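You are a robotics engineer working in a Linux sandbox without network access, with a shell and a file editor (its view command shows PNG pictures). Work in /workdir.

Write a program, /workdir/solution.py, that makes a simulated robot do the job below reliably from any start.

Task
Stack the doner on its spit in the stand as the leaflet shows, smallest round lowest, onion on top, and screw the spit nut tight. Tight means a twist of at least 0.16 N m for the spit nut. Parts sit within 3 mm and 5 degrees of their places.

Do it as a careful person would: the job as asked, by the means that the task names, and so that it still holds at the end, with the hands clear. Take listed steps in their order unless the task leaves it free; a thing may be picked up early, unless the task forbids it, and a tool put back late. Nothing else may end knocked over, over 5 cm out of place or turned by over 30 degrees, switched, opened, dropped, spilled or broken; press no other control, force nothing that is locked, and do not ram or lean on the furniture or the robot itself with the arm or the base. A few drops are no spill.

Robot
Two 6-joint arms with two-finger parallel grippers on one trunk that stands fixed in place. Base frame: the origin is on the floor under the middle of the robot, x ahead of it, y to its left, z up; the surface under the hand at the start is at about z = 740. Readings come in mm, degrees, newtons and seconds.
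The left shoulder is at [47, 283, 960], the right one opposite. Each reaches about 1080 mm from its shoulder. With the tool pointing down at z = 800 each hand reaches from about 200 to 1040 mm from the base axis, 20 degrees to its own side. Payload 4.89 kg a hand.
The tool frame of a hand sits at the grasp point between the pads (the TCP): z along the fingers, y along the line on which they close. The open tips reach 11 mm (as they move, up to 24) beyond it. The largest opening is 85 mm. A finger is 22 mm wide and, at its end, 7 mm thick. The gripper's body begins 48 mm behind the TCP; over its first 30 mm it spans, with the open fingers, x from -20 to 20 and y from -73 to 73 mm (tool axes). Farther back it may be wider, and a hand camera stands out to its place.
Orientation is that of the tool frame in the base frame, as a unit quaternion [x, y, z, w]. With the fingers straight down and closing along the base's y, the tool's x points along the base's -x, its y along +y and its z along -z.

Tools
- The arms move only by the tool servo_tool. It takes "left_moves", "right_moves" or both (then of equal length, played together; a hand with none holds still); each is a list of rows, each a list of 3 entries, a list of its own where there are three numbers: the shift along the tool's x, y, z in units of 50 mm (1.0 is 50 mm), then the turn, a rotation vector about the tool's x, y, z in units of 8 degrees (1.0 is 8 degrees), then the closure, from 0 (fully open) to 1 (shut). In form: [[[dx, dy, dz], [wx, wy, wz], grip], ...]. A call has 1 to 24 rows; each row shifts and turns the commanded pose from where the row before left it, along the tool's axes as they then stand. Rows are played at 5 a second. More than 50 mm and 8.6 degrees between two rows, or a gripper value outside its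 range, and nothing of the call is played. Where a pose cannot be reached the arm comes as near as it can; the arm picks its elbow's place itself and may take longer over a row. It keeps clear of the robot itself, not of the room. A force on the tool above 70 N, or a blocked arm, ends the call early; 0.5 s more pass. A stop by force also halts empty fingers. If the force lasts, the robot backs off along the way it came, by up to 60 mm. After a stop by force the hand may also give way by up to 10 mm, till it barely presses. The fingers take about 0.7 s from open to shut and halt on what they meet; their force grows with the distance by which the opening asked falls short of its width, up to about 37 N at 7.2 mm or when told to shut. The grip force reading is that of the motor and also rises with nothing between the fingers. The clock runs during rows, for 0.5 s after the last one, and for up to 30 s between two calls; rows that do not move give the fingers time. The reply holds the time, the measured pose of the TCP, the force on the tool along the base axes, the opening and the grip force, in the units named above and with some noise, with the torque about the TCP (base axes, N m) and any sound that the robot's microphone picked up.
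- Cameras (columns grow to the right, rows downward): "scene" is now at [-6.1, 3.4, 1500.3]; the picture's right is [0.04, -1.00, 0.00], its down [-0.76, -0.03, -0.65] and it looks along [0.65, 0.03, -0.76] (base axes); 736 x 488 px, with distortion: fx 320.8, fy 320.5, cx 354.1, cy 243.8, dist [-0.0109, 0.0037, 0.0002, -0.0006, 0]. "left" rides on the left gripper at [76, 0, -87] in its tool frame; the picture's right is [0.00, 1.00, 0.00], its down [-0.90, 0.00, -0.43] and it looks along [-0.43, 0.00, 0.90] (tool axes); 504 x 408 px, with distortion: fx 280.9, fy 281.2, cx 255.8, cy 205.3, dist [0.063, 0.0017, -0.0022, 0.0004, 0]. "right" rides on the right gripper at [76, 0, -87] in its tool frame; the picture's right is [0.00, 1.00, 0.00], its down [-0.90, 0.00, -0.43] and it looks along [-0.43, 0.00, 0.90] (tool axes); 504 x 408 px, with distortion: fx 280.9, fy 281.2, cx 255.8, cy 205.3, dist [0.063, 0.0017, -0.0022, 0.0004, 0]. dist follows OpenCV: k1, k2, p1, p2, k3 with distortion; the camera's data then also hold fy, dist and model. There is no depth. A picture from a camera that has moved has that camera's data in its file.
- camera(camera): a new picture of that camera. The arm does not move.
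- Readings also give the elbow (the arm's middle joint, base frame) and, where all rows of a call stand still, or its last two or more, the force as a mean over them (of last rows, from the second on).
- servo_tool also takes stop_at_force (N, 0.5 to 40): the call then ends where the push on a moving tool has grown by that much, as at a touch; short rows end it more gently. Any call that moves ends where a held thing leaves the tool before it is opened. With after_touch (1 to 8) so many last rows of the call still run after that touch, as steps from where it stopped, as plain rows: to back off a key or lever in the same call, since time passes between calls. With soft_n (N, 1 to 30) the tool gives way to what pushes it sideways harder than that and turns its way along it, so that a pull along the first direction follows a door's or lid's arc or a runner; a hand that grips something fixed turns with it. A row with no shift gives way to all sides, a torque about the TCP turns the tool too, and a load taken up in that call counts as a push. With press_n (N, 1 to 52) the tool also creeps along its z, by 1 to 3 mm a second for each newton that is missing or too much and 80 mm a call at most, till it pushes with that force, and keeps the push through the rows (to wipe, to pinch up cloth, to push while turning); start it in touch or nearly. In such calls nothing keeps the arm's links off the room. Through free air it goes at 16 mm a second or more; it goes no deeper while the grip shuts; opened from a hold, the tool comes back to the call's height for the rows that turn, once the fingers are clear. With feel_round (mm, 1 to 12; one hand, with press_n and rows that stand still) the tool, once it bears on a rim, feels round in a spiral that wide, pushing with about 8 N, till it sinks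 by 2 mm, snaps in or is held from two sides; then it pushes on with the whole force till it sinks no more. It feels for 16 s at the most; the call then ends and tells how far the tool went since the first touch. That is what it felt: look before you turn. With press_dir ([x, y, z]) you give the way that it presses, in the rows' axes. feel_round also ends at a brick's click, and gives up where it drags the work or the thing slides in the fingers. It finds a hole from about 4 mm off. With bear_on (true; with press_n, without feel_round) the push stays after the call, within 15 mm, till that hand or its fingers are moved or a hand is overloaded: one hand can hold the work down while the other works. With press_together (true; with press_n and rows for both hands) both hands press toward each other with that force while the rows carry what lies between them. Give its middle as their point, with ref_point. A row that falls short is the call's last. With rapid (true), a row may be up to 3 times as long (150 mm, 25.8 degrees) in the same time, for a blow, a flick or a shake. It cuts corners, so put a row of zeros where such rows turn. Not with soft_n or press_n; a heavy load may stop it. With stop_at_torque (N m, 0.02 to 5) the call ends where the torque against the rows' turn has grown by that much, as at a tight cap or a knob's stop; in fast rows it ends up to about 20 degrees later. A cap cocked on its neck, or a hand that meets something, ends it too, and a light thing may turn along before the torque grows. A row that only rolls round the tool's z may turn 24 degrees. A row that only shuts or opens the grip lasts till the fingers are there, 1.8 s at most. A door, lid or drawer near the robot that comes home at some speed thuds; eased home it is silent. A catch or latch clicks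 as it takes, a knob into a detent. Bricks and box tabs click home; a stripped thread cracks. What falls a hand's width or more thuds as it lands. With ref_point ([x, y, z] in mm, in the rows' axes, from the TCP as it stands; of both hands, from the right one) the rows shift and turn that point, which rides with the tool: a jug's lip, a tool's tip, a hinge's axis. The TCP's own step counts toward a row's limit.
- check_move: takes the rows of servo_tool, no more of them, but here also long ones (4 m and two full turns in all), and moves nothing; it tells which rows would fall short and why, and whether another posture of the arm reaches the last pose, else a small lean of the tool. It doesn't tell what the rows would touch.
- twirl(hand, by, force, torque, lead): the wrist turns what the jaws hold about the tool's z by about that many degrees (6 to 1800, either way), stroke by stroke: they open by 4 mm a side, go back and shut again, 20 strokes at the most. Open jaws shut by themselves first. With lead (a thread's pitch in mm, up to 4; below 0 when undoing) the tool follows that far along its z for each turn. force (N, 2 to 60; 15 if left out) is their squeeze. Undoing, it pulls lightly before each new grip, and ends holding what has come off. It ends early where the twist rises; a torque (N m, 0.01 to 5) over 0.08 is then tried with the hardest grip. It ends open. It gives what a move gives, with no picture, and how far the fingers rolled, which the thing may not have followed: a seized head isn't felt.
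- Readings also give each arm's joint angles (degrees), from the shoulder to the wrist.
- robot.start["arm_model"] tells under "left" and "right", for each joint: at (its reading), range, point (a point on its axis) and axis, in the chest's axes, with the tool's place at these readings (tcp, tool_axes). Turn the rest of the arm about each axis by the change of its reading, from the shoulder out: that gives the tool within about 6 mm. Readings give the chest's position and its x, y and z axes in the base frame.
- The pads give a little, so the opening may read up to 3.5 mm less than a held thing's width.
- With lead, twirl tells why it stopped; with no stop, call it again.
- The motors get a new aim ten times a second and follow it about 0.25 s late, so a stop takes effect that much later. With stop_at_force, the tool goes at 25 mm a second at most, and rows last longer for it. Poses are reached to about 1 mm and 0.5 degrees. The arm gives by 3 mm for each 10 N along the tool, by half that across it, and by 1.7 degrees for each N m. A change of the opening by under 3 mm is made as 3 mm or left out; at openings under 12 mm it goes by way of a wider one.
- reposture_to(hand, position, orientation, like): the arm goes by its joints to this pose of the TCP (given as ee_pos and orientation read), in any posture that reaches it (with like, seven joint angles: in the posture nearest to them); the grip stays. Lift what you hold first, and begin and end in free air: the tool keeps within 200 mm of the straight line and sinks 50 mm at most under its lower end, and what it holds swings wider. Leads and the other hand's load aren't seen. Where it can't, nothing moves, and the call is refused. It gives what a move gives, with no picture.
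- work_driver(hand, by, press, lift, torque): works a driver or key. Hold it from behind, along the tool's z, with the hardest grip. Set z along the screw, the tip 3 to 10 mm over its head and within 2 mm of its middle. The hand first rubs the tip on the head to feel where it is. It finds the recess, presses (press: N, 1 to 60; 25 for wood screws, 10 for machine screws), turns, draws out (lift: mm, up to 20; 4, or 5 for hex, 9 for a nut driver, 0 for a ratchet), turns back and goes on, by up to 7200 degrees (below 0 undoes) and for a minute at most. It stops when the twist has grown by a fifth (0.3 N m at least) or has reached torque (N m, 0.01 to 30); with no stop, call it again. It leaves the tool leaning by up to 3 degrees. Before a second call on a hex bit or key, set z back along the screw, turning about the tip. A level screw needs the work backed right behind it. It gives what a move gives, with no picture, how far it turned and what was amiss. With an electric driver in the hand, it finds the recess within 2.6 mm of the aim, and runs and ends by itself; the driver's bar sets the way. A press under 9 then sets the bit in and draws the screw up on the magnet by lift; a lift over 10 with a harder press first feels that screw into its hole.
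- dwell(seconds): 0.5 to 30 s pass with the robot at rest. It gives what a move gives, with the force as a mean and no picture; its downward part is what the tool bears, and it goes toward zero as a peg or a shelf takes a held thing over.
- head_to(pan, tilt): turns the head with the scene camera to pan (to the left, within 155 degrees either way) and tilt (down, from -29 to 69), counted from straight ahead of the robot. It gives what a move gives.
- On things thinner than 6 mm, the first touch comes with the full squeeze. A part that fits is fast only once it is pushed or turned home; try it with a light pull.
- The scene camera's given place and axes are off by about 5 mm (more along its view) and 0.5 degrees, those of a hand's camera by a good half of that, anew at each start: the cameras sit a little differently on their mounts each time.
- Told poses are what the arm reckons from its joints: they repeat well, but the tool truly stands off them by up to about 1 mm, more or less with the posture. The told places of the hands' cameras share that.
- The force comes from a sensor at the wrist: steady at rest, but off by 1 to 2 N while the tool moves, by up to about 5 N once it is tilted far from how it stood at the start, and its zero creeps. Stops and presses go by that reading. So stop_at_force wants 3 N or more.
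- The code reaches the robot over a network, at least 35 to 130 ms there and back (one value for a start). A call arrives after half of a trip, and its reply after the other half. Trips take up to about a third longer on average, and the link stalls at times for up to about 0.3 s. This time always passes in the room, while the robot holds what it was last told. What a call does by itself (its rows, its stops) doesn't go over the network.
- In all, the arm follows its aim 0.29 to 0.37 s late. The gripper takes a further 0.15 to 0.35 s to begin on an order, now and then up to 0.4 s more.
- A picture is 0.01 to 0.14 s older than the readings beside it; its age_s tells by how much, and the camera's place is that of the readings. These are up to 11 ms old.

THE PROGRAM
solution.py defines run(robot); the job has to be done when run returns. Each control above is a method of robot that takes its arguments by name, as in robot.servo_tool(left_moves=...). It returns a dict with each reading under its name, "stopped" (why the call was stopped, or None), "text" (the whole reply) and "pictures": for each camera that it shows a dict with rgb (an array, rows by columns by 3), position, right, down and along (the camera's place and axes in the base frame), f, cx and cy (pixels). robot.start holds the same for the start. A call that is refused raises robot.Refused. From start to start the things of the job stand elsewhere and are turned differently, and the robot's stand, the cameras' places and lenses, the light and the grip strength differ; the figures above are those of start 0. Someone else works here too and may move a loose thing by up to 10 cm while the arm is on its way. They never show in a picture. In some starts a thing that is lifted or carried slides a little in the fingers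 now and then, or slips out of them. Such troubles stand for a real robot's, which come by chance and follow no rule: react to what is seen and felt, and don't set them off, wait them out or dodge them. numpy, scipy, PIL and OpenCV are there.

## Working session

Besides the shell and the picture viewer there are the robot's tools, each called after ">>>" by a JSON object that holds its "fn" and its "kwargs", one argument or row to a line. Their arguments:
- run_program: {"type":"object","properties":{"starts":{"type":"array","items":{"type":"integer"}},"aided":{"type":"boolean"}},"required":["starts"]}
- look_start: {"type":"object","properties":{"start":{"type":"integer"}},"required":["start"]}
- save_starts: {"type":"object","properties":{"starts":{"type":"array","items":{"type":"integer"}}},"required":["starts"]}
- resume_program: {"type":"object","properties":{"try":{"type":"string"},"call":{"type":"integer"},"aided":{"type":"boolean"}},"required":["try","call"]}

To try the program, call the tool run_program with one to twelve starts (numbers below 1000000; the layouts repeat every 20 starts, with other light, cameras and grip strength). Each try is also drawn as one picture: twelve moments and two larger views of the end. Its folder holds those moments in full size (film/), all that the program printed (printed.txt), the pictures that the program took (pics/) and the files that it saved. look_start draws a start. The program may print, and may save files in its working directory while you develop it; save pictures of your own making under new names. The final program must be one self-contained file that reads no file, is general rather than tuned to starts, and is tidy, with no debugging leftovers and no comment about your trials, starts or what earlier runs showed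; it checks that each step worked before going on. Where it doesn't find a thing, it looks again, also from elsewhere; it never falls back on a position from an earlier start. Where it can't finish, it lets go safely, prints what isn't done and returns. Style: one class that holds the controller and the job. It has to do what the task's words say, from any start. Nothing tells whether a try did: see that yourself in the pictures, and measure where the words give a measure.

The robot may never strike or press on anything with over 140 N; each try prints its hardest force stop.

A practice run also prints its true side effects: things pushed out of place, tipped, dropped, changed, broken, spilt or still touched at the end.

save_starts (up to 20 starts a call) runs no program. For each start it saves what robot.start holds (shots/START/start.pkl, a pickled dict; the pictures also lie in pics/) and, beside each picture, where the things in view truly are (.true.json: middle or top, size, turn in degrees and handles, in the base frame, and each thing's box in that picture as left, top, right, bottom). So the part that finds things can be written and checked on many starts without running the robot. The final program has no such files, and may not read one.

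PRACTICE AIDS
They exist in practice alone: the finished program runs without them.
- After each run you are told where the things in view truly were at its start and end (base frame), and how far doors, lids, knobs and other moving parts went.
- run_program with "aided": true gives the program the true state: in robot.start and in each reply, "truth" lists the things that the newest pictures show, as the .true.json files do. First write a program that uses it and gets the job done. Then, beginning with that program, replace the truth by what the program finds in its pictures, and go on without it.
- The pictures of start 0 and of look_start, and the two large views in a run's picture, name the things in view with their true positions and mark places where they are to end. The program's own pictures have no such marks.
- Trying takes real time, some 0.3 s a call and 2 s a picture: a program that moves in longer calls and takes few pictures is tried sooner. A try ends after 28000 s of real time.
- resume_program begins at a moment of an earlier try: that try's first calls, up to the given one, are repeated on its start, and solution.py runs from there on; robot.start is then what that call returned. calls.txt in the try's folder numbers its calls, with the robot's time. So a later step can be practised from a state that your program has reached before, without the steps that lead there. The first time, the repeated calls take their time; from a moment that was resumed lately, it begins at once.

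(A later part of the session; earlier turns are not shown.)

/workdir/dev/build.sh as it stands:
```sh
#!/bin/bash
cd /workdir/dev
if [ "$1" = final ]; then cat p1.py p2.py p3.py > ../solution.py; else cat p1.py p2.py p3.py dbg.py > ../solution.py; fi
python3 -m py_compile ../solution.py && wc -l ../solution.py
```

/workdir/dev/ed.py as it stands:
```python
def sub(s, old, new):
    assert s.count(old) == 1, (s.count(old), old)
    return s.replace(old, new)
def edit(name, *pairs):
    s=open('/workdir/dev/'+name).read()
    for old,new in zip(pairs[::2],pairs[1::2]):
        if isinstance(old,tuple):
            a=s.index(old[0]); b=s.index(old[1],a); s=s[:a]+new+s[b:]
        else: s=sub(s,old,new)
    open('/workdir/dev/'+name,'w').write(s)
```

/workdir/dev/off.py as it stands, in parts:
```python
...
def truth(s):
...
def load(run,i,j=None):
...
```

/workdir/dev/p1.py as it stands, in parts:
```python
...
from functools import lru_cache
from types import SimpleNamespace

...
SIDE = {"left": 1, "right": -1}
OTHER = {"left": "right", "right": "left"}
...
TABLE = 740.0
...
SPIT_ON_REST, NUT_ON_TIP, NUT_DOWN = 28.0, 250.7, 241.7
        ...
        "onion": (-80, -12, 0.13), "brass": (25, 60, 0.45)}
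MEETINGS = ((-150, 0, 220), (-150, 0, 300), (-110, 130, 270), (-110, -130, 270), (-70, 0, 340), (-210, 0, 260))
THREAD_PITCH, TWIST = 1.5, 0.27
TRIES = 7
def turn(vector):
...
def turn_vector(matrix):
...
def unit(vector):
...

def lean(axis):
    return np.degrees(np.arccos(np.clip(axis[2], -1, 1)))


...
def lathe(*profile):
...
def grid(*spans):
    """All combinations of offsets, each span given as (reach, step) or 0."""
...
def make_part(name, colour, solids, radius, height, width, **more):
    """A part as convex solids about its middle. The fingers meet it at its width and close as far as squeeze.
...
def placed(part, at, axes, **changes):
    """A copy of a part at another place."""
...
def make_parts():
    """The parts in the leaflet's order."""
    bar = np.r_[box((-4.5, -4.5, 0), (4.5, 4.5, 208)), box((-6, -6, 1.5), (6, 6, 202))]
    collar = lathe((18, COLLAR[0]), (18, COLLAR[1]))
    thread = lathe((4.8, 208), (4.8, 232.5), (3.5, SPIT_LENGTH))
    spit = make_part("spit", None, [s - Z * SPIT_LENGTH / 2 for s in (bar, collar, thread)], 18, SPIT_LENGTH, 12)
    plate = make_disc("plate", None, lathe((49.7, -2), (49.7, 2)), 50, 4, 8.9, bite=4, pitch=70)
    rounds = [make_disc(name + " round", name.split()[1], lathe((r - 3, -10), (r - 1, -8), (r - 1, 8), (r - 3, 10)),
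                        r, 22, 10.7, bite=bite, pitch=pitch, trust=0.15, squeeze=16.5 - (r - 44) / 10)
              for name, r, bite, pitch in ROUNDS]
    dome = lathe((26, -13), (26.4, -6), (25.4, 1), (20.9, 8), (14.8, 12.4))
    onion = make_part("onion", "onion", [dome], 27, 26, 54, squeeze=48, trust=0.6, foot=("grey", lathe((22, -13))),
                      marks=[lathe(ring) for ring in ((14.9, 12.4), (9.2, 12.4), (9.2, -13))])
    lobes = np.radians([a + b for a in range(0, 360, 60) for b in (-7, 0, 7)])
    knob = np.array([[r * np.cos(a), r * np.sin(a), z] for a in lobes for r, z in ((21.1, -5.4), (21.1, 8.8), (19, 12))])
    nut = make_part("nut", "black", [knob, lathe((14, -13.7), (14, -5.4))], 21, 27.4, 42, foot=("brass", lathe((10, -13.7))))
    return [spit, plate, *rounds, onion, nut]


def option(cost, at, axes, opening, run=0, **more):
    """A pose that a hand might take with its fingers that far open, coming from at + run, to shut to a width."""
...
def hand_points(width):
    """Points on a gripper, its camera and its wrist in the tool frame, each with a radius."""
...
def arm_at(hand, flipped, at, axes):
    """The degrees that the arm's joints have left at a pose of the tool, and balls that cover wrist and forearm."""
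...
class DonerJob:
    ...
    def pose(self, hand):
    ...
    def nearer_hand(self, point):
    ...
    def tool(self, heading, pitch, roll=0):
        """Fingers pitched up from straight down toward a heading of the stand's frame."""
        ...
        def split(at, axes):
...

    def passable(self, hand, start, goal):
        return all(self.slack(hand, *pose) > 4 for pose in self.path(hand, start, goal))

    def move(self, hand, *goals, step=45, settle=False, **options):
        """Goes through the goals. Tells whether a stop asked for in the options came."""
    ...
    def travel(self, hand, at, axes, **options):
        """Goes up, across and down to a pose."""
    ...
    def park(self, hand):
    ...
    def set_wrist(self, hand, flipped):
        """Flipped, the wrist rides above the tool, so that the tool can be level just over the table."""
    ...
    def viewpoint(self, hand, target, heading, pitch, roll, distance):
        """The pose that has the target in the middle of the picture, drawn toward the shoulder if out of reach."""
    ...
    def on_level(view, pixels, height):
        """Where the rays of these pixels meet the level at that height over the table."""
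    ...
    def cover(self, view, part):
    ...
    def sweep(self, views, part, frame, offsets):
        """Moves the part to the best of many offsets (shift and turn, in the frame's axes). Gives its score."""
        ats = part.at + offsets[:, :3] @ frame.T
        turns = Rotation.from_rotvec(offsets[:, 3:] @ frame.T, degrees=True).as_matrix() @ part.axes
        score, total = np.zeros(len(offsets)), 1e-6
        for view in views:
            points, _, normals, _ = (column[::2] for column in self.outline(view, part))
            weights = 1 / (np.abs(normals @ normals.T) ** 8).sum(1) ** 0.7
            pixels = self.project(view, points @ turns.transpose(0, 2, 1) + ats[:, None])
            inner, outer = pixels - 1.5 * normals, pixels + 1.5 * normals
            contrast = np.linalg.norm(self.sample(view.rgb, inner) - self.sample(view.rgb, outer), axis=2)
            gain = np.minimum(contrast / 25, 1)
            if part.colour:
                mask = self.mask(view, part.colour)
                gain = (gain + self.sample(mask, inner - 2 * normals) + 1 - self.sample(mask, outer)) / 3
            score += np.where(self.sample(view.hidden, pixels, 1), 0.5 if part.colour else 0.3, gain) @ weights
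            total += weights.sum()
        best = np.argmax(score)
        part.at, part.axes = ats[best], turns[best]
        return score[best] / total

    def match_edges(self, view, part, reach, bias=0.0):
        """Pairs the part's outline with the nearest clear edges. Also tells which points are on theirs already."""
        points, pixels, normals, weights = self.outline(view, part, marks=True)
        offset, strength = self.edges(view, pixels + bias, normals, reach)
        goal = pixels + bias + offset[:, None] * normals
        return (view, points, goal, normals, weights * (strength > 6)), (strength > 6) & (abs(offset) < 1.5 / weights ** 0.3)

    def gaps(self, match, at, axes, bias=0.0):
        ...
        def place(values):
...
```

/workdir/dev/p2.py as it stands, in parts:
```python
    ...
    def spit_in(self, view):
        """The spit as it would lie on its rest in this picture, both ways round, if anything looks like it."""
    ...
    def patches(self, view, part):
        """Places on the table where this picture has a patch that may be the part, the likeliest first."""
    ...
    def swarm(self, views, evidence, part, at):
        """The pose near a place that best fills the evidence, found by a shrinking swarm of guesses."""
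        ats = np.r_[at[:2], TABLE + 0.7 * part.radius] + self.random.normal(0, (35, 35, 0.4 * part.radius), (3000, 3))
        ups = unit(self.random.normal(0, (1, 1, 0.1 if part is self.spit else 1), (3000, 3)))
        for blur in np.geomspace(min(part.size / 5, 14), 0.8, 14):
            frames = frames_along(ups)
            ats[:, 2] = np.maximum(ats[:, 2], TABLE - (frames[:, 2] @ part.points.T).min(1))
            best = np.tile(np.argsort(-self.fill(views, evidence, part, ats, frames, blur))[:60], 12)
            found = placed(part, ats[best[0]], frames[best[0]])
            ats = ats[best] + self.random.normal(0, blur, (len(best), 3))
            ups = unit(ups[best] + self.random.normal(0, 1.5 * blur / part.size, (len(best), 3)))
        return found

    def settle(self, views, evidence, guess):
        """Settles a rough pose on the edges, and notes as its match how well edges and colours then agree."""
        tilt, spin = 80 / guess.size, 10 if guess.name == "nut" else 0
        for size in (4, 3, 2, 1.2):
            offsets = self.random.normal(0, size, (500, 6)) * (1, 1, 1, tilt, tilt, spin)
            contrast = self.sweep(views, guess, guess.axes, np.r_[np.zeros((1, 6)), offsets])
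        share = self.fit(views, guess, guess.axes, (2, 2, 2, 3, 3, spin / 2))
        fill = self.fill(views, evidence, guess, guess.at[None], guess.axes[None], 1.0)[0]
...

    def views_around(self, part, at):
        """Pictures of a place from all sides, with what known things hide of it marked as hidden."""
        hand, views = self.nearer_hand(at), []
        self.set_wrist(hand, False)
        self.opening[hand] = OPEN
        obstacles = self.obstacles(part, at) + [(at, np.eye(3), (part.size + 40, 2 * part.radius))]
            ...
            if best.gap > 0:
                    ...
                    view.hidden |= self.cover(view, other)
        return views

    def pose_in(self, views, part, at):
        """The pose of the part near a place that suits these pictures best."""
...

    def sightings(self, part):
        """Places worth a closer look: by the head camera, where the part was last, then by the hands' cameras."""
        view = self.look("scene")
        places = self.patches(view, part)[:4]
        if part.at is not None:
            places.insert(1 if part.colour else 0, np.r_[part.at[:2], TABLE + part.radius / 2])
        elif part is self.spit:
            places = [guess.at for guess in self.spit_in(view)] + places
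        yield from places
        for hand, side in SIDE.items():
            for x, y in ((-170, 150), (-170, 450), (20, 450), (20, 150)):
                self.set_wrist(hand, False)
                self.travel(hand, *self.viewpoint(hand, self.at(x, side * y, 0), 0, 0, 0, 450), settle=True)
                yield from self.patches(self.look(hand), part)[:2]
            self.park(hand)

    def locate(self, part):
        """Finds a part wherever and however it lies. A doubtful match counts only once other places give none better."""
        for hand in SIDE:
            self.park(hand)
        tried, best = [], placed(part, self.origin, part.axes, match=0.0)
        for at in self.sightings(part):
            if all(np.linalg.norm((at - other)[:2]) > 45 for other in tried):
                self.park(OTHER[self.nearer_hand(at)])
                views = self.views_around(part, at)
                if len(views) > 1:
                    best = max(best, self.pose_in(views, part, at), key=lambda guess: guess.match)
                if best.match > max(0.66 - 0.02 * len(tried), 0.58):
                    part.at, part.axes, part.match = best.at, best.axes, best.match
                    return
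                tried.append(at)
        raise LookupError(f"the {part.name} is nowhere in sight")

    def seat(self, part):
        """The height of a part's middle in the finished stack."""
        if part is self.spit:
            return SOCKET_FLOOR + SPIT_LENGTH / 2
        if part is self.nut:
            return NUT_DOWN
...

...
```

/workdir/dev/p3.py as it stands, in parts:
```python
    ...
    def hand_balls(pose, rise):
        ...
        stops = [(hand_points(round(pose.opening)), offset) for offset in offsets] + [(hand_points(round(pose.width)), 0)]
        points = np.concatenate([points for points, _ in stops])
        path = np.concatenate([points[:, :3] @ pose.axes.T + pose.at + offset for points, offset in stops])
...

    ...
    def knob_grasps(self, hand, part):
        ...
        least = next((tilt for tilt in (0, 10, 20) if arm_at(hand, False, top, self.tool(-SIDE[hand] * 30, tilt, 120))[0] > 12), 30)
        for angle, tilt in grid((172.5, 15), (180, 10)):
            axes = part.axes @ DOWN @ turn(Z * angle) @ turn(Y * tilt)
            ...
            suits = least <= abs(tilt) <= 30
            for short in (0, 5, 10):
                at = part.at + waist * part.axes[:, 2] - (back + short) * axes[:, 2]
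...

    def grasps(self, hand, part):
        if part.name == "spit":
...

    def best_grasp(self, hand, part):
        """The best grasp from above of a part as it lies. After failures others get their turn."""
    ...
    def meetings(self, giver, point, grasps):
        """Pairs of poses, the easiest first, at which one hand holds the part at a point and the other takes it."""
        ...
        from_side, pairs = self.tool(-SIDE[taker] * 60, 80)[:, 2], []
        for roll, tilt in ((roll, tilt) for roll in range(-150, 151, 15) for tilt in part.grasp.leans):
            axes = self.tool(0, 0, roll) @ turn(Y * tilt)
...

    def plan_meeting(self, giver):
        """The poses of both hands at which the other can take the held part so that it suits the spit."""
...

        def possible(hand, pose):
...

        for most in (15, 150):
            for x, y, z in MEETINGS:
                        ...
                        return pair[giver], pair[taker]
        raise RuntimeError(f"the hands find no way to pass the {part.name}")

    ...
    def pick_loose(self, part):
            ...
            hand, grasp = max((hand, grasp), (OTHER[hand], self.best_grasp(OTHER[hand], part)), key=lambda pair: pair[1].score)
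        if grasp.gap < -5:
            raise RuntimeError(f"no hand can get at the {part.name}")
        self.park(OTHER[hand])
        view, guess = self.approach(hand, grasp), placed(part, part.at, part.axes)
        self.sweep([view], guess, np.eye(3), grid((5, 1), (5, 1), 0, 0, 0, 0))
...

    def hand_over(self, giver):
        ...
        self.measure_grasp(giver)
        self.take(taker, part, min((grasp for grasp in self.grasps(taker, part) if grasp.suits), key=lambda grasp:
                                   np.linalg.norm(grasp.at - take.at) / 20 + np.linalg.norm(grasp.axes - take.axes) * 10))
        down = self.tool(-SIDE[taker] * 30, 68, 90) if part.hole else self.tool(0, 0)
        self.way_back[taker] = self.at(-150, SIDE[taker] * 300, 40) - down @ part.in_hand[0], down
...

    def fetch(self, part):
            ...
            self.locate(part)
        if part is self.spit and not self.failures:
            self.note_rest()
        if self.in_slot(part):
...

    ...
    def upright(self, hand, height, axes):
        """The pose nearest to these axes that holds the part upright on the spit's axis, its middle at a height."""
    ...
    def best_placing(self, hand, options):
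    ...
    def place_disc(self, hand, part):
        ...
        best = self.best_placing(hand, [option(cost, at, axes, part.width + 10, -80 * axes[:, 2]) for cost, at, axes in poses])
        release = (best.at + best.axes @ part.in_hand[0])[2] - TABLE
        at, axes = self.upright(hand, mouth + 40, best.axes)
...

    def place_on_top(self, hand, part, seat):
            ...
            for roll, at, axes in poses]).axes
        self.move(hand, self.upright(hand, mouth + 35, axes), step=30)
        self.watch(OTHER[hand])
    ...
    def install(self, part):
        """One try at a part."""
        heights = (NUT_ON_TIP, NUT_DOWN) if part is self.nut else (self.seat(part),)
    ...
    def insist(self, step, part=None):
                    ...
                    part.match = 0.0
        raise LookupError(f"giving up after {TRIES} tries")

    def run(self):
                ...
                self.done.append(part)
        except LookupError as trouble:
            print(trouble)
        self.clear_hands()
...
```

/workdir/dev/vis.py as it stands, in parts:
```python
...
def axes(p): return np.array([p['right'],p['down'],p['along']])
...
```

```bash
cd /workdir && for d in runs/0{09,10,11,12,13}_start*; do r=$(grep -a "left the tool\|slipped" $d/printed.txt | head -1 | sed 's/  */ /g' | cut -c1-120); p=$(grep -a -B40 -m1 "left the tool" $d/printed.txt | grep -a "=====" | tail -1 | cut -c21-45); [ -n "$r" ] && echo "${d##*/} $p $r"; done; ls -d runs/0{09,10,11,12,13}_start* | sed 's/runs.//; s/_start/:/' | tr '\n' ' '; echo; grep -a -c "left the tool" runs/02[123]_start*/printed.txt | tr '\n' ' ' | sed 's/runs.//g; s/.printed.txt//g'
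```

```text
012_start1  large lamb round [697.89 [ 301.8 382] left install_disc [640.3, 197.6, 1037.4] F [0.3, 1.2, -1.6] T [-0.12, -0.09, -0.22] w 0.0 19.8 stopped in r
012_start19  medium chicken round [63 [ 296.6 362] left install_disc [591.1, 403.9, 1028.8] F [-0.1, -0.4, -0.5] T [-0.04, 0.01, 0.02] w 0.0 32.5 stopped in r
013_start20  large lamb round [686.2  [ 318.2 467] left install_disc [646.5, 221.4, 1039.4] F [2.7, -3.7, -0.4] T [0.37, 0.2, 0.36] w 12.4 0.1 stopped in row 
013_start22  nut [ 561.17 -312.33  75 [ 460.4 766] right shift [562.1, -317.7, 809.4] F [0.6, -0.1, 0.2] T [0.02, 0.08, 0.01] w 0.0 20.2 stopped in row 3 (rig
013_start24  medium chicken round [69 [ 286.8 406] left install_disc [653.0, 338.3, 987.6] F [-0.8, 1.0, -0.7] T [-0.06, -0.17, -0.12] w 11.7 0.1 stopped in r
013_start29  medium chicken round [69 [ 286.6 396] left install_disc [647.6, 447.8, 956.6] F [-1.1, 0.4, -1.2] T [0.08, -0.26, 0.02] w 14.5 0.0 stopped in row
013_start34  medium chicken round [76 [ 269.9 391] left install_disc [717.5, 162.2, 1040.7] F [-1.1, -2.8, -1.1] T [0.15, -0.31, 0.28] w 13.3 0.0 stopped in r
009:3 010:3 011:19 011:3 011:8 012:0 012:1 012:10 012:11 012:14 012:17 012:19 012:5 012:8 012:9 013:20 013:22 013:24 013:26 013:27 013:28 013:29 013:30 013:31 013:34 013:37 013:38 
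021_start27:0 021_start28:0 021_start31:0 021_start37:0 022_start40:0 022_start41:0 022_start42:0 022_start43:0 022_start44:0 022_start45:0 022_start46:2 022_start50:0 023_start47:1 023_start48:6 023_start49:0 023_start51:3 023_start52:0 023_start53:0 
```

```bash
cd /workdir && for r in 022_start46 023_start47 023_start48 023_start51; do echo == $r; grep -a "=====\|DROP\|left the tool\|TOOK" runs/$r/printed.txt | grep -a -B2 "^\[.*left the tool" | sed 's/  */ /g; s/stopped in row.*/LEFT/' | cut -c1-170; done; for r in 012_start1 012_start19 013_start20 013_start24 013_start29 013_start34; do echo == $r;  grep -a -B2 -m1 "left the tool" runs/$r/printed.txt | sed 's/  */ /g' | cut -c1-260; done
```

```text
== 022_start46
[ 372.8 445] TOOK 20.3 26.4
[ 374.3 448] DROP medium lamb round 85
[ 375.3 449] right move [592.5, -268.7, 913.5] F [3.6, 1.8, 0.6] T [-0.19, 0.28, -0.33] w 15.7 0.6 LEFT
== 023_start47
[ 393.7 560] ===== medium lamb round [ 737.44 -117.65 1018.86] 0.0
[ 441.5 605] TOOK 43.2 35.5
[ 459.2 628] left take [565.4, 75.0, 956.4] F [-4.8, -1.7, 0.4] T [0.04, 0.1, 0.29] w 20.9 23.3 LEFT
== 023_start48
[ 267.2 376] ===== plate [ 602.09 160.3 1024.76] 0.0
[ 325.1 442] TOOK 41.3 17.2
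[ 336.4 465] right travel [667.6, 126.8, 1039.6] F [-1.1, 0.1, -1.6] T [-0.01, -0.24, 0.05] w 30.4 0.1 LEFT
[ 336.4 465] SOUND 1.0, 0.0, 0.0], [0.0, 1.0, -0.0002], [0.0, 0.0002, 1.0]] head pan, tilt: [0.3, 50.2] heard: thud LEFT
--
[ 643.1 868] TOOK 20.8 20.0
[ 646.7 877] DROP medium chicken round 338
[ 648.1 879] left move [537.7, 264.7, 1038.3] F [-0.9, 2.7, -2.3] T [-0.18, -0.31, -0.31] w 14.4 0.1 LEFT
[ 648.1 879] SOUND [1.0, 0.0, -0.0002], [0.0, 1.0, 0.0], [0.0002, 0.0, 1.0]] head pan, tilt: [0.3, 50.2] heard: thud LEFT
== 023_start51
[ 192.5 283] ===== small lamb round [593.54 374.06 789. ] 0.99
[ 213.4 306] TOOK 20.8 13.1
[ 216.8 313] left pick_from_slot [553.4, 372.5, 978.2] F [0.5, 2.6, 1.7] T [-0.16, 0.2, -0.36] w 16.1 0.1 LEFT
[ 216.8 313] SOUND [1.0, 0.0, -0.0001], [0.0, 1.0, 0.0], [0.0001, 0.0, 1.0]] head pan, tilt: [8.8, 49.9] heard: thud LEFT
== 012_start1
[ 298.2 377] left shift [658.1, 258.0, 887.2] F [0.3, 0.8, -3.6] T [-0.1, 0.18, -0.13] w 20.3 27.7 
[ 300.2 380] left install_disc [657.5, 258.0, 1039.7] F [0.1, 0.4, -4.3] T [-0.04, 0.09, -0.1] w 20.3 27.9 
[ 301.8 382] left install_disc [640.3, 197.6, 1037.4] F [0.3, 1.2, -1.6] T [-0.12, -0.09, -0.22] w 0.0 19.8 stopped in row 6 (left hand): the held thing left the tool; the commanded pose is now the measured one
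== 012_start19
[ 290.8 355] left take [592.0, 402.9, 834.3] F [0.1, -0.7, 0.4] T [-0.04, 0.12, 0.06] w 31.6 0.0 
[ 294.6 359] left shift [591.6, 403.1, 869.4] F [0.7, -0.4, -3.1] T [-0.06, 0.19, 0.02] w 20.4 39.7 
[ 296.6 362] left install_disc [591.1, 403.9, 1028.8] F [-0.1, -0.4, -0.5] T [-0.04, 0.01, 0.02] w 0.0 32.5 stopped in row 7 (left hand): the held thing left the tool; the commanded pose is now the measured one
== 013_start20
[ 312.1 456] left take [647.5, 221.2, 852.5] F [2.8, -3.8, -0.7] T [0.36, 0.19, 0.38] w 32.5 0.1 
[ 316.1 462] left shift [647.3, 221.5, 887.8] F [3.0, -3.8, -3.4] T [0.39, 0.38, 0.35] w 20.5 33.4 
[ 318.2 467] left install_disc [646.5, 221.4, 1039.4] F [2.7, -3.7, -0.4] T [0.37, 0.2, 0.36] w 12.4 0.1 stopped in row 7 (left hand): the held thing left the tool; the commanded pose is now the measured one
== 013_start24
[ 280.6 398] left take [652.9, 338.2, 833.6] F [-0.7, 1.1, -0.3] T [-0.09, -0.09, -0.16] w 31.6 0.1 
[ 285.2 404] left shift [652.4, 338.0, 869.3] F [-0.9, 0.8, -3.3] T [-0.07, -0.02, -0.12] w 20.3 24.1 
[ 286.8 406] left install_disc [653.0, 338.3, 987.6] F [-0.8, 1.0, -0.7] T [-0.06, -0.17, -0.12] w 11.7 0.1 stopped in row 5 (left hand): the held thing left the tool; the commanded pose is now the measured one
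== 013_start29
[ 281.6 389] left take [647.5, 447.9, 834.1] F [-0.8, 0.2, -1.5] T [0.1, -0.29, 0.08] w 31.5 0.0 
[ 285.3 394] left shift [647.8, 448.0, 869.0] F [-0.5, 0.5, -4.8] T [0.08, -0.23, 0.03] w 20.5 29.3 
[ 286.6 396] left install_disc [647.6, 447.8, 956.6] F [-1.1, 0.4, -1.2] T [0.08, -0.26, 0.02] w 14.5 0.0 stopped in row 4 (left hand): the held thing left the tool; the commanded pose is now the measured one
== 013_start34
[ 264.3 381] left take [718.0, 161.9, 833.5] F [-1.5, -2.1, -0.2] T [0.11, -0.22, 0.21] w 32.0 0.0 
[ 267.9 387] left shift [717.3, 162.3, 868.9] F [-1.1, -3.0, -3.3] T [0.18, -0.14, 0.29] w 20.7 16.3 
[ 269.9 391] left install_disc [717.5, 162.2, 1040.7] F [-1.1, -2.8, -1.1] T [0.15, -0.31, 0.28] w 13.3 0.0 stopped in row 7 (left hand): the held thing left the tool; the commanded pose is now the measured one
```

```bash
cd /workdir/dev && cat > t23.py <<'EOF'
import pickle,glob,numpy as np
for run in sorted(glob.glob('/workdir/runs/01[123]_*')+glob.glob('/workdir/runs/02[1-9]_*')):
    last={}; out=[]
    for f in sorted(glob.glob(run+'/v*.pkl')):
        d=pickle.load(open(f,'rb'))
        for n,t in d['truth'].items():
            if 'centre' not in t: continue
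            c=np.array(t['centre'],float)
            if n in last and abs(c[2]-last[n][2])<1.5 and c[2]<900 and np.linalg.norm(c-last[n])>14: out.append(f"{n}@{f[-7:-4]} done{d['done']} {(c-last[n])[:2]}")
            last[n]=c
    if out: print(run[14:],out)
EOF
python3 t23.py
python3 - <<'EOF'
from ed import *
edit('p2.py','''        for size in (4, 3, 2, 1.2):
''','''        for size in (4, 3, 2, 1.2):
            if guess.name == "spit":
                self.sweep(views, guess, guess.axes, grid(0, 0, (8 * size, size / 2), 0, 0, (45, 22.5)))
''')
EOF
cat > t24.py <<'EOF'
from off import *
import re
def one(a):
    run,ids=a
    j,v=load(run,ids[0]); views=[load(run,i,j)[1] for i in ids]; t=[v.truth['doner spit'] for v in views if 'doner spit' in v.truth]
    look=views[2]; at=j.on_level(look,look.centre,10)[0]; out=[]
    for k in range(3):
        g=j.pose_in(views,j.spit,at); out.append(f"m{g.match:.2f} "+(f"e{np.linalg.norm(g.at-t[0]['centre']):.1f} l{lean(g.axes[:,2])-t[0]['tilt']:.0f}" if t else 'false'))
    return run+' '+' | '.join(out)
C=[]
for f in sorted(glob.glob('/workdir/runs/02[23]_*/printed.txt')):
    m=re.findall(r'POSE spit (\[[\d, ]+\])',open(f,errors='ignore').read())
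    C+=[(f.split('/')[-2],eval(x)) for x in m[1:4] if len(eval(x))>2]
from multiprocessing import Pool
print('\n'.join(Pool(2).map(one,C)))
EOF
OMP_NUM_THREADS=1 python3 t24.py
```

```text
013_start22 ['cored onion half@063 done8 [-63. -32.]']
013_start29 ['cored onion half@066 done8 [  3. -22.]']
013_start38 ['cored onion half@063 done8 [ 23. -95.]']
022_start40 ['spit nut@119 done9 [ 62. -20.]']
022_start42 ['spit nut@123 done9 [44. 51.]']
022_start45 ['doner spit@026 done0 [ -1. -28.]']
022_start46 ['spit nut@106 done9 [ 7. 46.]']
023_start51 ['cored onion half@053 done4 [25. -2.]']
022_start40 m0.71 e3.2 l0 | m0.73 e1.1 l0 | m0.78 e2.3 l0
022_start42 m0.72 e2.0 l0 | m0.72 e2.1 l0 | m0.72 e2.0 l0
022_start45 m0.67 e0.6 l-0 | m0.68 e0.6 l-0 | m0.68 e0.7 l-0
022_start45 m0.66 e1.3 l0 | m0.66 e1.4 l0 | m0.68 e1.3 l0
022_start50 m0.68 e1.6 l0 | m0.69 e1.6 l0 | m0.68 e1.6 l0
023_start48 m0.71 e1.5 l0 | m0.71 e1.4 l0 | m0.71 e1.4 l0
023_start48 m0.67 e1.2 l0 | m0.67 e1.2 l0 | m0.67 e1.2 l0
023_start49 m0.36 e878.5 l2 | m0.40 e891.2 l-59 | m0.38 e890.8 l-58
023_start49 m0.39 e914.8 l36 | m0.41 e943.1 l20 | m0.42 e878.4 l-17
023_start49 m0.55 false | m0.62 false | m0.59 false
023_start52 m0.71 e2.1 l0 | m0.71 e2.1 l0 | m0.71 e2.1 l0
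023_start52 m0.67 e1.6 l0 | m0.67 e0.7 l0 | m0.67 e1.6 l0
023_start53 m0.28 e712.6 l-93 | m0.30 e715.6 l-86 | m0.31 e751.7 l-131
023_start53 m0.29 e735.8 l-90 | m0.29 e739.7 l-94 | m0.27 e741.9 l-86
023_start53 m0.25 e702.7 l-85 | m0.25 e702.5 l-85 | m0.25 e702.6 l-85
```

```bash
cd /workdir/dev && python3 - <<'EOF'
from ed import *
edit('p2.py',
('    def sightings(self, part):','    def seat('),'''    def sightings(self, part):
        """Places worth a closer look: by the head camera, where the part was last, then by the hands' cameras."""
        for hand in SIDE:
            self.park(hand)
        view = self.look("scene")
        places = self.patches(view, part)[:4]
        if part.at is not None:
            if self.done and np.linalg.norm((part.at - self.origin)[:2]) < 100:
                places.insert(1, np.r_[part.at[:2], TABLE + self.seat(part)])
            places.insert(1 if part.colour else 0, np.r_[part.at[:2], TABLE + part.radius / 2])
        elif part is self.spit:
            places = [guess.at for guess in self.spit_in(view)] + places
        yield from places
        for hand, side in SIDE.items():
            self.park(OTHER[hand])
            for x, y in ((-170, 150), (-170, 450), (20, 450), (20, 150)):
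                self.park(OTHER[hand])
                self.set_wrist(hand, False)
                self.travel(hand, *self.viewpoint(hand, self.at(x, side * y, 0), 0, 0, 0, 450), settle=True)
                yield from self.patches(self.look(hand), part)[:2]

    def locate(self, part):
        """Finds a part wherever and however it lies. A doubtful match counts only once other places give no better."""
        for _ in range(2):
            tried, best = [], placed(part, self.origin, part.axes, match=0.0)
            for at in self.sightings(part):
                if any(np.linalg.norm(at - other) < 45 for other in tried):
                    continue
                views = self.views_around(part, at)
                if len(views) > 1:
                    best = max(best, self.pose_in(views, part, at), key=lambda guess: guess.match)
                if best.match > max(0.66 - 0.02 * len(tried), 0.58):
                    part.at, part.axes, part.match = best.at, best.axes, best.match
                    return
                tried.append(at)
        raise LookupError(f"the {part.name} is nowhere in sight")

''',
'''            self.park(OTHER[hand])
            for x, y in''','''            for x, y in''',
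'''        hand, views = self.nearer_hand(at), []
''','''        hand, views = self.nearer_hand(at), []
        self.park(OTHER[hand])
''',
'''        ats = np.r_[at[:2], TABLE + 0.7 * part.radius] + self.random.normal(0, (35, 35, 0.4 * part.radius), (3000, 3))
''','''        middle = np.r_[at[:2], max(at[2], TABLE + 0.7 * part.radius)]
        ats = self.random.normal(middle, (35, 35, 0.4 * part.radius), (3000, 3))
''')
edit('p3.py','''        if part is self.spit and not self.failures:
''','''        if part is self.spit and not self.failures and part.at[2] > TABLE + SPIT_ON_REST - 5:
''',
'''        except LookupError as trouble:
            print(trouble)''','''        except Exception as trouble:
            print(f"stopping: {trouble}")''',
'''raise LookupError(f"giving up after {TRIES} tries")''','''raise RuntimeError(f"no success in {TRIES} attempts")''')
EOF
sed -i 's/TRIES/ATTEMPTS/g' p1.py p3.py; sed -i 's/"""One try at a part."""/"""One attempt at a part."""/' p3.py
cat p1.py p2.py p3.py | awk 'length>120 {print NR": "$0}'
```

```text
34: ROUNDS = (("small lamb", 44, 2, 75), ("small chicken", 50, 2, 75),      # radius, depth of the grasp, its pitch in the rack
133:     knob = np.array([[r * np.cos(a), r * np.sin(a), z] for a in lobes for r, z in ((21.1, -5.4), (21.1, 8.8), (19, 12))])
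134:     nut = make_part("nut", "black", [knob, lathe((14, -13.7), (14, -5.4))], 21, 27.4, 42, foot=("brass", lathe((10, -13.7))))
140:     return SimpleNamespace(cost=cost, at=at, axes=axes, opening=opening, run=run * np.ones(3), **{"width": opening, **more})
278:         least = int(max(np.linalg.norm(goal[0] - start[0]) / step, np.linalg.norm(turn_vector(start[1].T @ goal[1])) / 8.4))
280:             poses = [(c[:3], turn(c[3:6]) @ home @ turn(Z * c[6])) for c in np.linspace(split(*start), split(*goal), count)]
295:         stopped = self.play(hand, [((q[0] - p[0]) @ p[1], turn_vector(p[1].T @ q[1])) for p, q in zip(poses, poses[1:])], **options)
474:             ring = cv2.convexHull((1000 * c[:, :2] / np.maximum(c[:, 2:], 1)).astype(np.float32), returnPoints=False)[:, 0]
533:         return (view, points, goal, normals, weights * (strength > 6)), (strength > 6) & (abs(offset) < 1.5 / weights ** 0.3)
556:             matches, close = zip(*(self.match_edges(view, part, reach, bias) for view, bias in zip(views, place(values))))
828:                 if other is not part and other.match and np.prod((np.array([view.at, at]) - other.at) @ other.axes[:, 2]) < 0:
948:         stops = [(hand_points(round(pose.opening)), offset) for offset in offsets] + [(hand_points(round(pose.width)), 0)]
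1004:         least = next((tilt for tilt in (0, 10, 20) if arm_at(hand, False, top, self.tool(-SIDE[hand] * 30, tilt, 120))[0] > 12), 30)
1011:                 yield option((0.2 * abs(tilt) if suits else 25) + 1.5 * short, at, axes, part.width + 16, -70 * axes[:, 2],
1012:                              width=part.width, squeeze=part.squeeze, suits=suits, leans=(-90, -45, 0, 45, 90), short=short)
1034:             give = option(0, point - axes @ part.in_hand[0], axes, part.grasp.opening, 90 * axes @ part.grasp.axes.T @ unit(part.grasp.run))
1040:                     take.cost = grasp.cost - 0.6 * ease + 10 * SIDE[giver] * axes[1, 2] - 10 * take.axes[:, 2] @ from_side
1065:                     a, b = (arm_at(hand, self.flipped[hand], pose.at, pose.axes)[1][:, :3] for hand, pose in pair.items())
1066:                     if np.linalg.norm(a[:, None] - b, axis=2).min() > 140 and all(possible(*entry) for entry in pair.items()):
1131:             hand, grasp = max((hand, grasp), (OTHER[hand], self.best_grasp(OTHER[hand], part)), key=lambda pair: pair[1].score)
1161:                                    np.linalg.norm(grasp.at - take.at) / 20 + np.linalg.norm(grasp.axes - take.axes) * 10))
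1216:         rings = [turn(Z * angle) @ X * radius for radius, step in ((2.4, 60), (4.8, 30)) for angle in range(0, 360, step)]
1251:         poses = [(0.05 * abs(heading - 30) + 0.4 * fall, *self.upright(hand, seat + fall, self.tool(-SIDE[hand] * heading, 90, 90)))
1253:         best = self.best_placing(hand, [option(cost, at, axes, part.width + 10, -80 * axes[:, 2]) for cost, at, axes in poses])
1267:         poses = [(roll, *self.upright(hand, mouth + 35, self.tool(0, 0, roll) @ leaning)) for roll in range(-150, 151, 15)]
1269:             option(0.02 * abs(roll - 120 * SIDE[hand]) - 0.2 * min(self.slack(hand, at, axes), 25), at, axes, part.width + 18)
```

```bash
cd /workdir/dev && OMP_NUM_THREADS=1 python3 dry2.py 2>&1 | sed 's/ [0-9]*s |/ |/' > /tmp/before.txt; OMP_NUM_THREADS=1 python3 loc2.py | sed 's/ [0-9]*s / /g' > /tmp/before2.txt;  python3 - <<'EOF'
from ed import *
edit('p1.py',
('ROUNDS = ((','HUES ='),'''# Each round: its radius, how far in from the rim it is gripped, and the pitch of the fingers in the rack.
ROUNDS = (("small lamb", 44, 2, 75), ("small chicken", 50, 2, 75), ("medium lamb", 56, 6, 65),
          ("medium chicken", 62, 8, 60), ("large lamb", 68, 12, 45), ("large chicken", 74, 12, 45))
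''',
('    knob = np.array([[r','    return [spit, plate'),'''    edge = (21.1, -5.4), (21.1, 8.8), (19, 12)
    knob = np.array([[r * np.cos(a), r * np.sin(a), z] for a in lobes for r, z in edge])
    nut = make_part("nut", "black", [knob, lathe((14, -13.7), (14, -5.4))], 21, 27.4, 42,
                    foot=("brass", lathe((10, -13.7))))
''',
'''    return SimpleNamespace(cost=cost, at=at, axes=axes, opening=opening, run=run * np.ones(3), **{"width": opening, **more})''',
'''    more.setdefault("width", opening)
    return SimpleNamespace(cost=cost, at=at, axes=axes, opening=opening, run=run * np.ones(3), **more)''',
('        least = int(max(np.linalg.norm(goal[0]','    def passable'),'''        shift, spin = np.linalg.norm(step_between(start, goal), axis=1)
        least, ends = int(max(shift / step, spin / 8.4)), (split(*start), split(*goal))
        for count in range(least + 2, least + 60):
            poses = [(c[:3], turn(c[3:6]) @ home @ turn(Z * c[6])) for c in np.linspace(*ends, count)]
            if all(np.linalg.norm(spin) < 8.5 for _, spin in map(step_between, poses, poses[1:])):
                break
        return poses[1:]

''',
'''[((q[0] - p[0]) @ p[1], turn_vector(p[1].T @ q[1])) for p, q in zip(poses, poses[1:])]''','''list(map(step_between, poses, poses[1:]))''',
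'''def lean(axis):''','''def step_between(start, goal):
    """The shift and the turn from one (position, axes) pose to another, in the axes of the first."""
    return (goal[0] - start[0]) @ start[1], turn_vector(start[1].T @ goal[1])


def lean(axis):''',
'''            ring = cv2.convexHull((1000 * c[:, :2] / np.maximum(c[:, 2:], 1)).astype(np.float32), returnPoints=False)[:, 0]
''','''            ideal = (1000 * c[:, :2] / np.maximum(c[:, 2:], 1)).astype(np.float32)
            ring = cv2.convexHull(ideal, returnPoints=False)[:, 0]
''',
'''        goal = pixels + bias + offset[:, None] * normals
        return (view, points, goal, normals, weights * (strength > 6)), (strength > 6) & (abs(offset) < 1.5 / weights ** 0.3)
''','''        goal, clear = pixels + bias + offset[:, None] * normals, strength > 6
        return (view, points, goal, normals, weights * clear), clear & (abs(offset) < 1.5 / weights ** 0.3)
''',
'''            matches, close = zip(*(self.match_edges(view, part, reach, bias) for view, bias in zip(views, place(values))))
''','''            biases = place(values)
            matches, close = zip(*(self.match_edges(view, part, reach, bias) for view, bias in zip(views, biases)))
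''',
'''MEETINGS = (''','''# Points of the stand's frame at which one hand may pass a part to the other.
MEETINGS = (''')
edit('p2.py',
('''        for view in views:
            for other in (self.plate''','        return views\n'),'''        discs = [other for other in (self.plate, *self.rounds) if other is not part and other.match]
        for view, disc in product(views, discs):
            if np.prod((np.array([view.at, at]) - disc.at) @ disc.axes[:, 2]) < 0:
                view.hidden |= self.cover(view, disc)
''')
edit('p1.py','from types import','from itertools import product\nfrom types import')
edit('p3.py',
('        stops = [(hand_points','        points = np.conc'),'''        stops = [(hand_points(round(pose.opening)), offset) for offset in offsets]
        stops.append((hand_points(round(pose.width)), 0))
''',
('        least = next((tilt','        for angle, tilt in'),'''        slacks = {tilt: arm_at(hand, False, top, self.tool(-SIDE[hand] * 30, tilt, 120))[0] for tilt in (0, 10, 20)}
        least = min((tilt for tilt in slacks if slacks[tilt] > 12), default=30)
''',
('''            for short in (0, 5, 10):''','    def grasps('),'''            cost = 0.2 * abs(tilt) if suits else 25
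            for short in (0, 5, 10):
                at = part.at + waist * part.axes[:, 2] - (back + short) * axes[:, 2]
                yield option(cost + 1.5 * short, at, axes, part.width + 16, -70 * axes[:, 2], width=part.width,
                             squeeze=part.squeeze, suits=suits, leans=(-90, -45, 0, 45, 90), short=short)

''',
('''        for roll, tilt in ((roll, tilt) for''','    def plan_meeting'),'''        way_out = 90 * unit(part.grasp.run) @ part.grasp.axes
        for roll, tilt in product(range(-150, 151, 15), part.grasp.leans):
            axes = self.tool(0, 0, roll) @ turn(Y * tilt)
            give = option(0, point - axes @ part.in_hand[0], axes, part.grasp.opening, axes @ way_out)
            slack = self.slack(giver, give.at, axes)
            for grasp in grasps if slack > 12 else ():
                take = option(0, give.at + axes @ grasp.at, axes @ grasp.axes, grasp.opening, 2 * axes @ grasp.run)
                facing = take.axes[:, 2] @ from_side
                if facing > 0.6:
                    ease = min(slack, self.slack(taker, take.at + take.run, take.axes), 30)
                    take.cost = grasp.cost - 0.6 * ease + 10 * SIDE[giver] * axes[1, 2] - 10 * facing
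                    pairs.append({giver: give, taker: take})
        return sorted(pairs, key=lambda pair: pair[taker].cost)

''',
('''        for most in (15, 150):''','        raise RuntimeError(f"the hands find'),'''        for most, (x, y, z) in product((15, 150), MEETINGS):
            for pair in self.meetings(giver, self.at(x, SIDE[giver] * y, z), grasps)[:most]:
                left, right = (arm_at(hand, self.flipped[hand], pair[hand].at, pair[hand].axes)[1] for hand in SIDE)
                apart = np.linalg.norm(left[:, None, :3] - right[:, :3], axis=2).min()
                if apart > 140 and all(possible(hand, pose) for hand, pose in pair.items()):
                    return pair[giver], pair[taker]
''',
('''            hand, grasp = max((hand, grasp)''','        if grasp.gap < -5'),'''            other = self.best_grasp(OTHER[hand], part)
            if other.score > grasp.score:
                hand, grasp = OTHER[hand], other
''',
('''        self.take(taker, part, min(''','        down = self.tool('),'''
        def departure(grasp):
            return np.linalg.norm(grasp.at - take.at) / 20 + np.linalg.norm(grasp.axes - take.axes) * 10

        self.take(taker, part, min((grasp for grasp in self.grasps(taker, part) if grasp.suits), key=departure))
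''',
'''rings = [turn(Z * angle) @ X * radius for radius, step in ((2.4, 60), (4.8, 30)) for angle in range(0, 360, step)]''',
'''rings = [turn(Z * angle) @ X * r for r, step in ((2.4, 60), (4.8, 30)) for angle in range(0, 360, step)]''',
('''        poses = [(0.05 * abs(heading''','        release = ('),'''        options = []
        for heading, fall in product(range(-10, 55, 5), (10, 20, 30, 40)):
            at, axes = self.upright(hand, seat + fall, self.tool(-SIDE[hand] * heading, 90, 90))
            options.append(option(0.05 * abs(heading - 30) + 0.4 * fall, at, axes, part.width + 10, -80 * axes[:, 2]))
        best = self.best_placing(hand, options)
''',
('''        poses = [(roll, *self''','        self.move(hand, self.upright(hand, mouth + 35, axes), step=30)'),'''        options = []
        for roll in range(-150, 151, 15):
            at, axes = self.upright(hand, mouth + 35, self.tool(0, 0, roll) @ leaning)
            cost = 0.02 * abs(roll - 120 * SIDE[hand]) - 0.2 * min(self.slack(hand, at, axes), 25)
            options.append(option(cost, at, axes, part.width + 18))
        axes = self.best_placing(hand, options).axes
''')
EOF
cat p1.py p2.py p3.py | awk 'length>120 {print NR": "$0}'; OMP_NUM_THREADS=1 python3 loc2.py | sed 's/ [0-9]*s / /g' | diff - /tmp/before2.txt;  OMP_NUM_THREADS=1 python3 dry2.py 2>&1 | sed 's/ [0-9]*s |/ |/' | diff - /tmp/before.txt | cut -c1-150 | head -20; sed -i 's/^DROP = .*/DROP = {}/' dbg.py && ./build.sh; grep -o "spit  *n3[^|]*" /tmp/before2.txt
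```

```text
2c2
< 12 nut [-121. -251.   14.] t180 |n v5 R g19 t0 [-150.   -0.  300.] hh20 L g0 t90 h60 t10 +5 
---
> 12 nut [-121. -251.   14.] t180 |n v5 R g19 t0 [-150.   -0.  300.] hh20 L g0 t90 h-120 t10 +5 
4,5c4
< 12 small lamb rou [-44. 292.  41.] t68 |s v5 L g-5 t52 [-150.   -0.  220.] hh21 R g0 t75 h10 t90 +8
<      ('small lamb round', 'take', 'left') slack 10 gap -5 
---
> 12 small lamb rou [-45. 292.  42.] t69 |s v5 L g-3 t51 [-150.    0.  220.] hh21 R g0 t75 h10 t90 +8 
10c9
< 15 spit [-104.  -34.   12.] t94 |s v5 R g18 t34 h0 t60 +-5 
---
> 15 spit [-104.  -34.   12.] t93 |s v5 R g9 t33 h0 t60 +-5 
13c12
< 15 small lamb rou [-32. 326.  68.] t54 |s v5 L g13 t9 [-150.    0.  220.] hh3 R g0 t90 h35 t90 +8 
---
> 15 small lamb rou [-34. 327.  71.] t77 |s v5 L g2 t56 [-150.    0.  220.] hh21 R g0 t75 h35 t90 +8 
15c14
< 15 medium lamb ro [-124. -222.   53.] t60 |m v5 R g41 t15 [-150.    0.  220.] hh10 L g0 t90 h-30 t90 +8 
---
1570 ../solution.py
spit         n3 t 94 m0.78 e 1.3/ -0        
spit         n3 t 90 m0.74 e 1.4/ -0        
spit         n3 t 94 m0.76 e 0.6/ -0        
```

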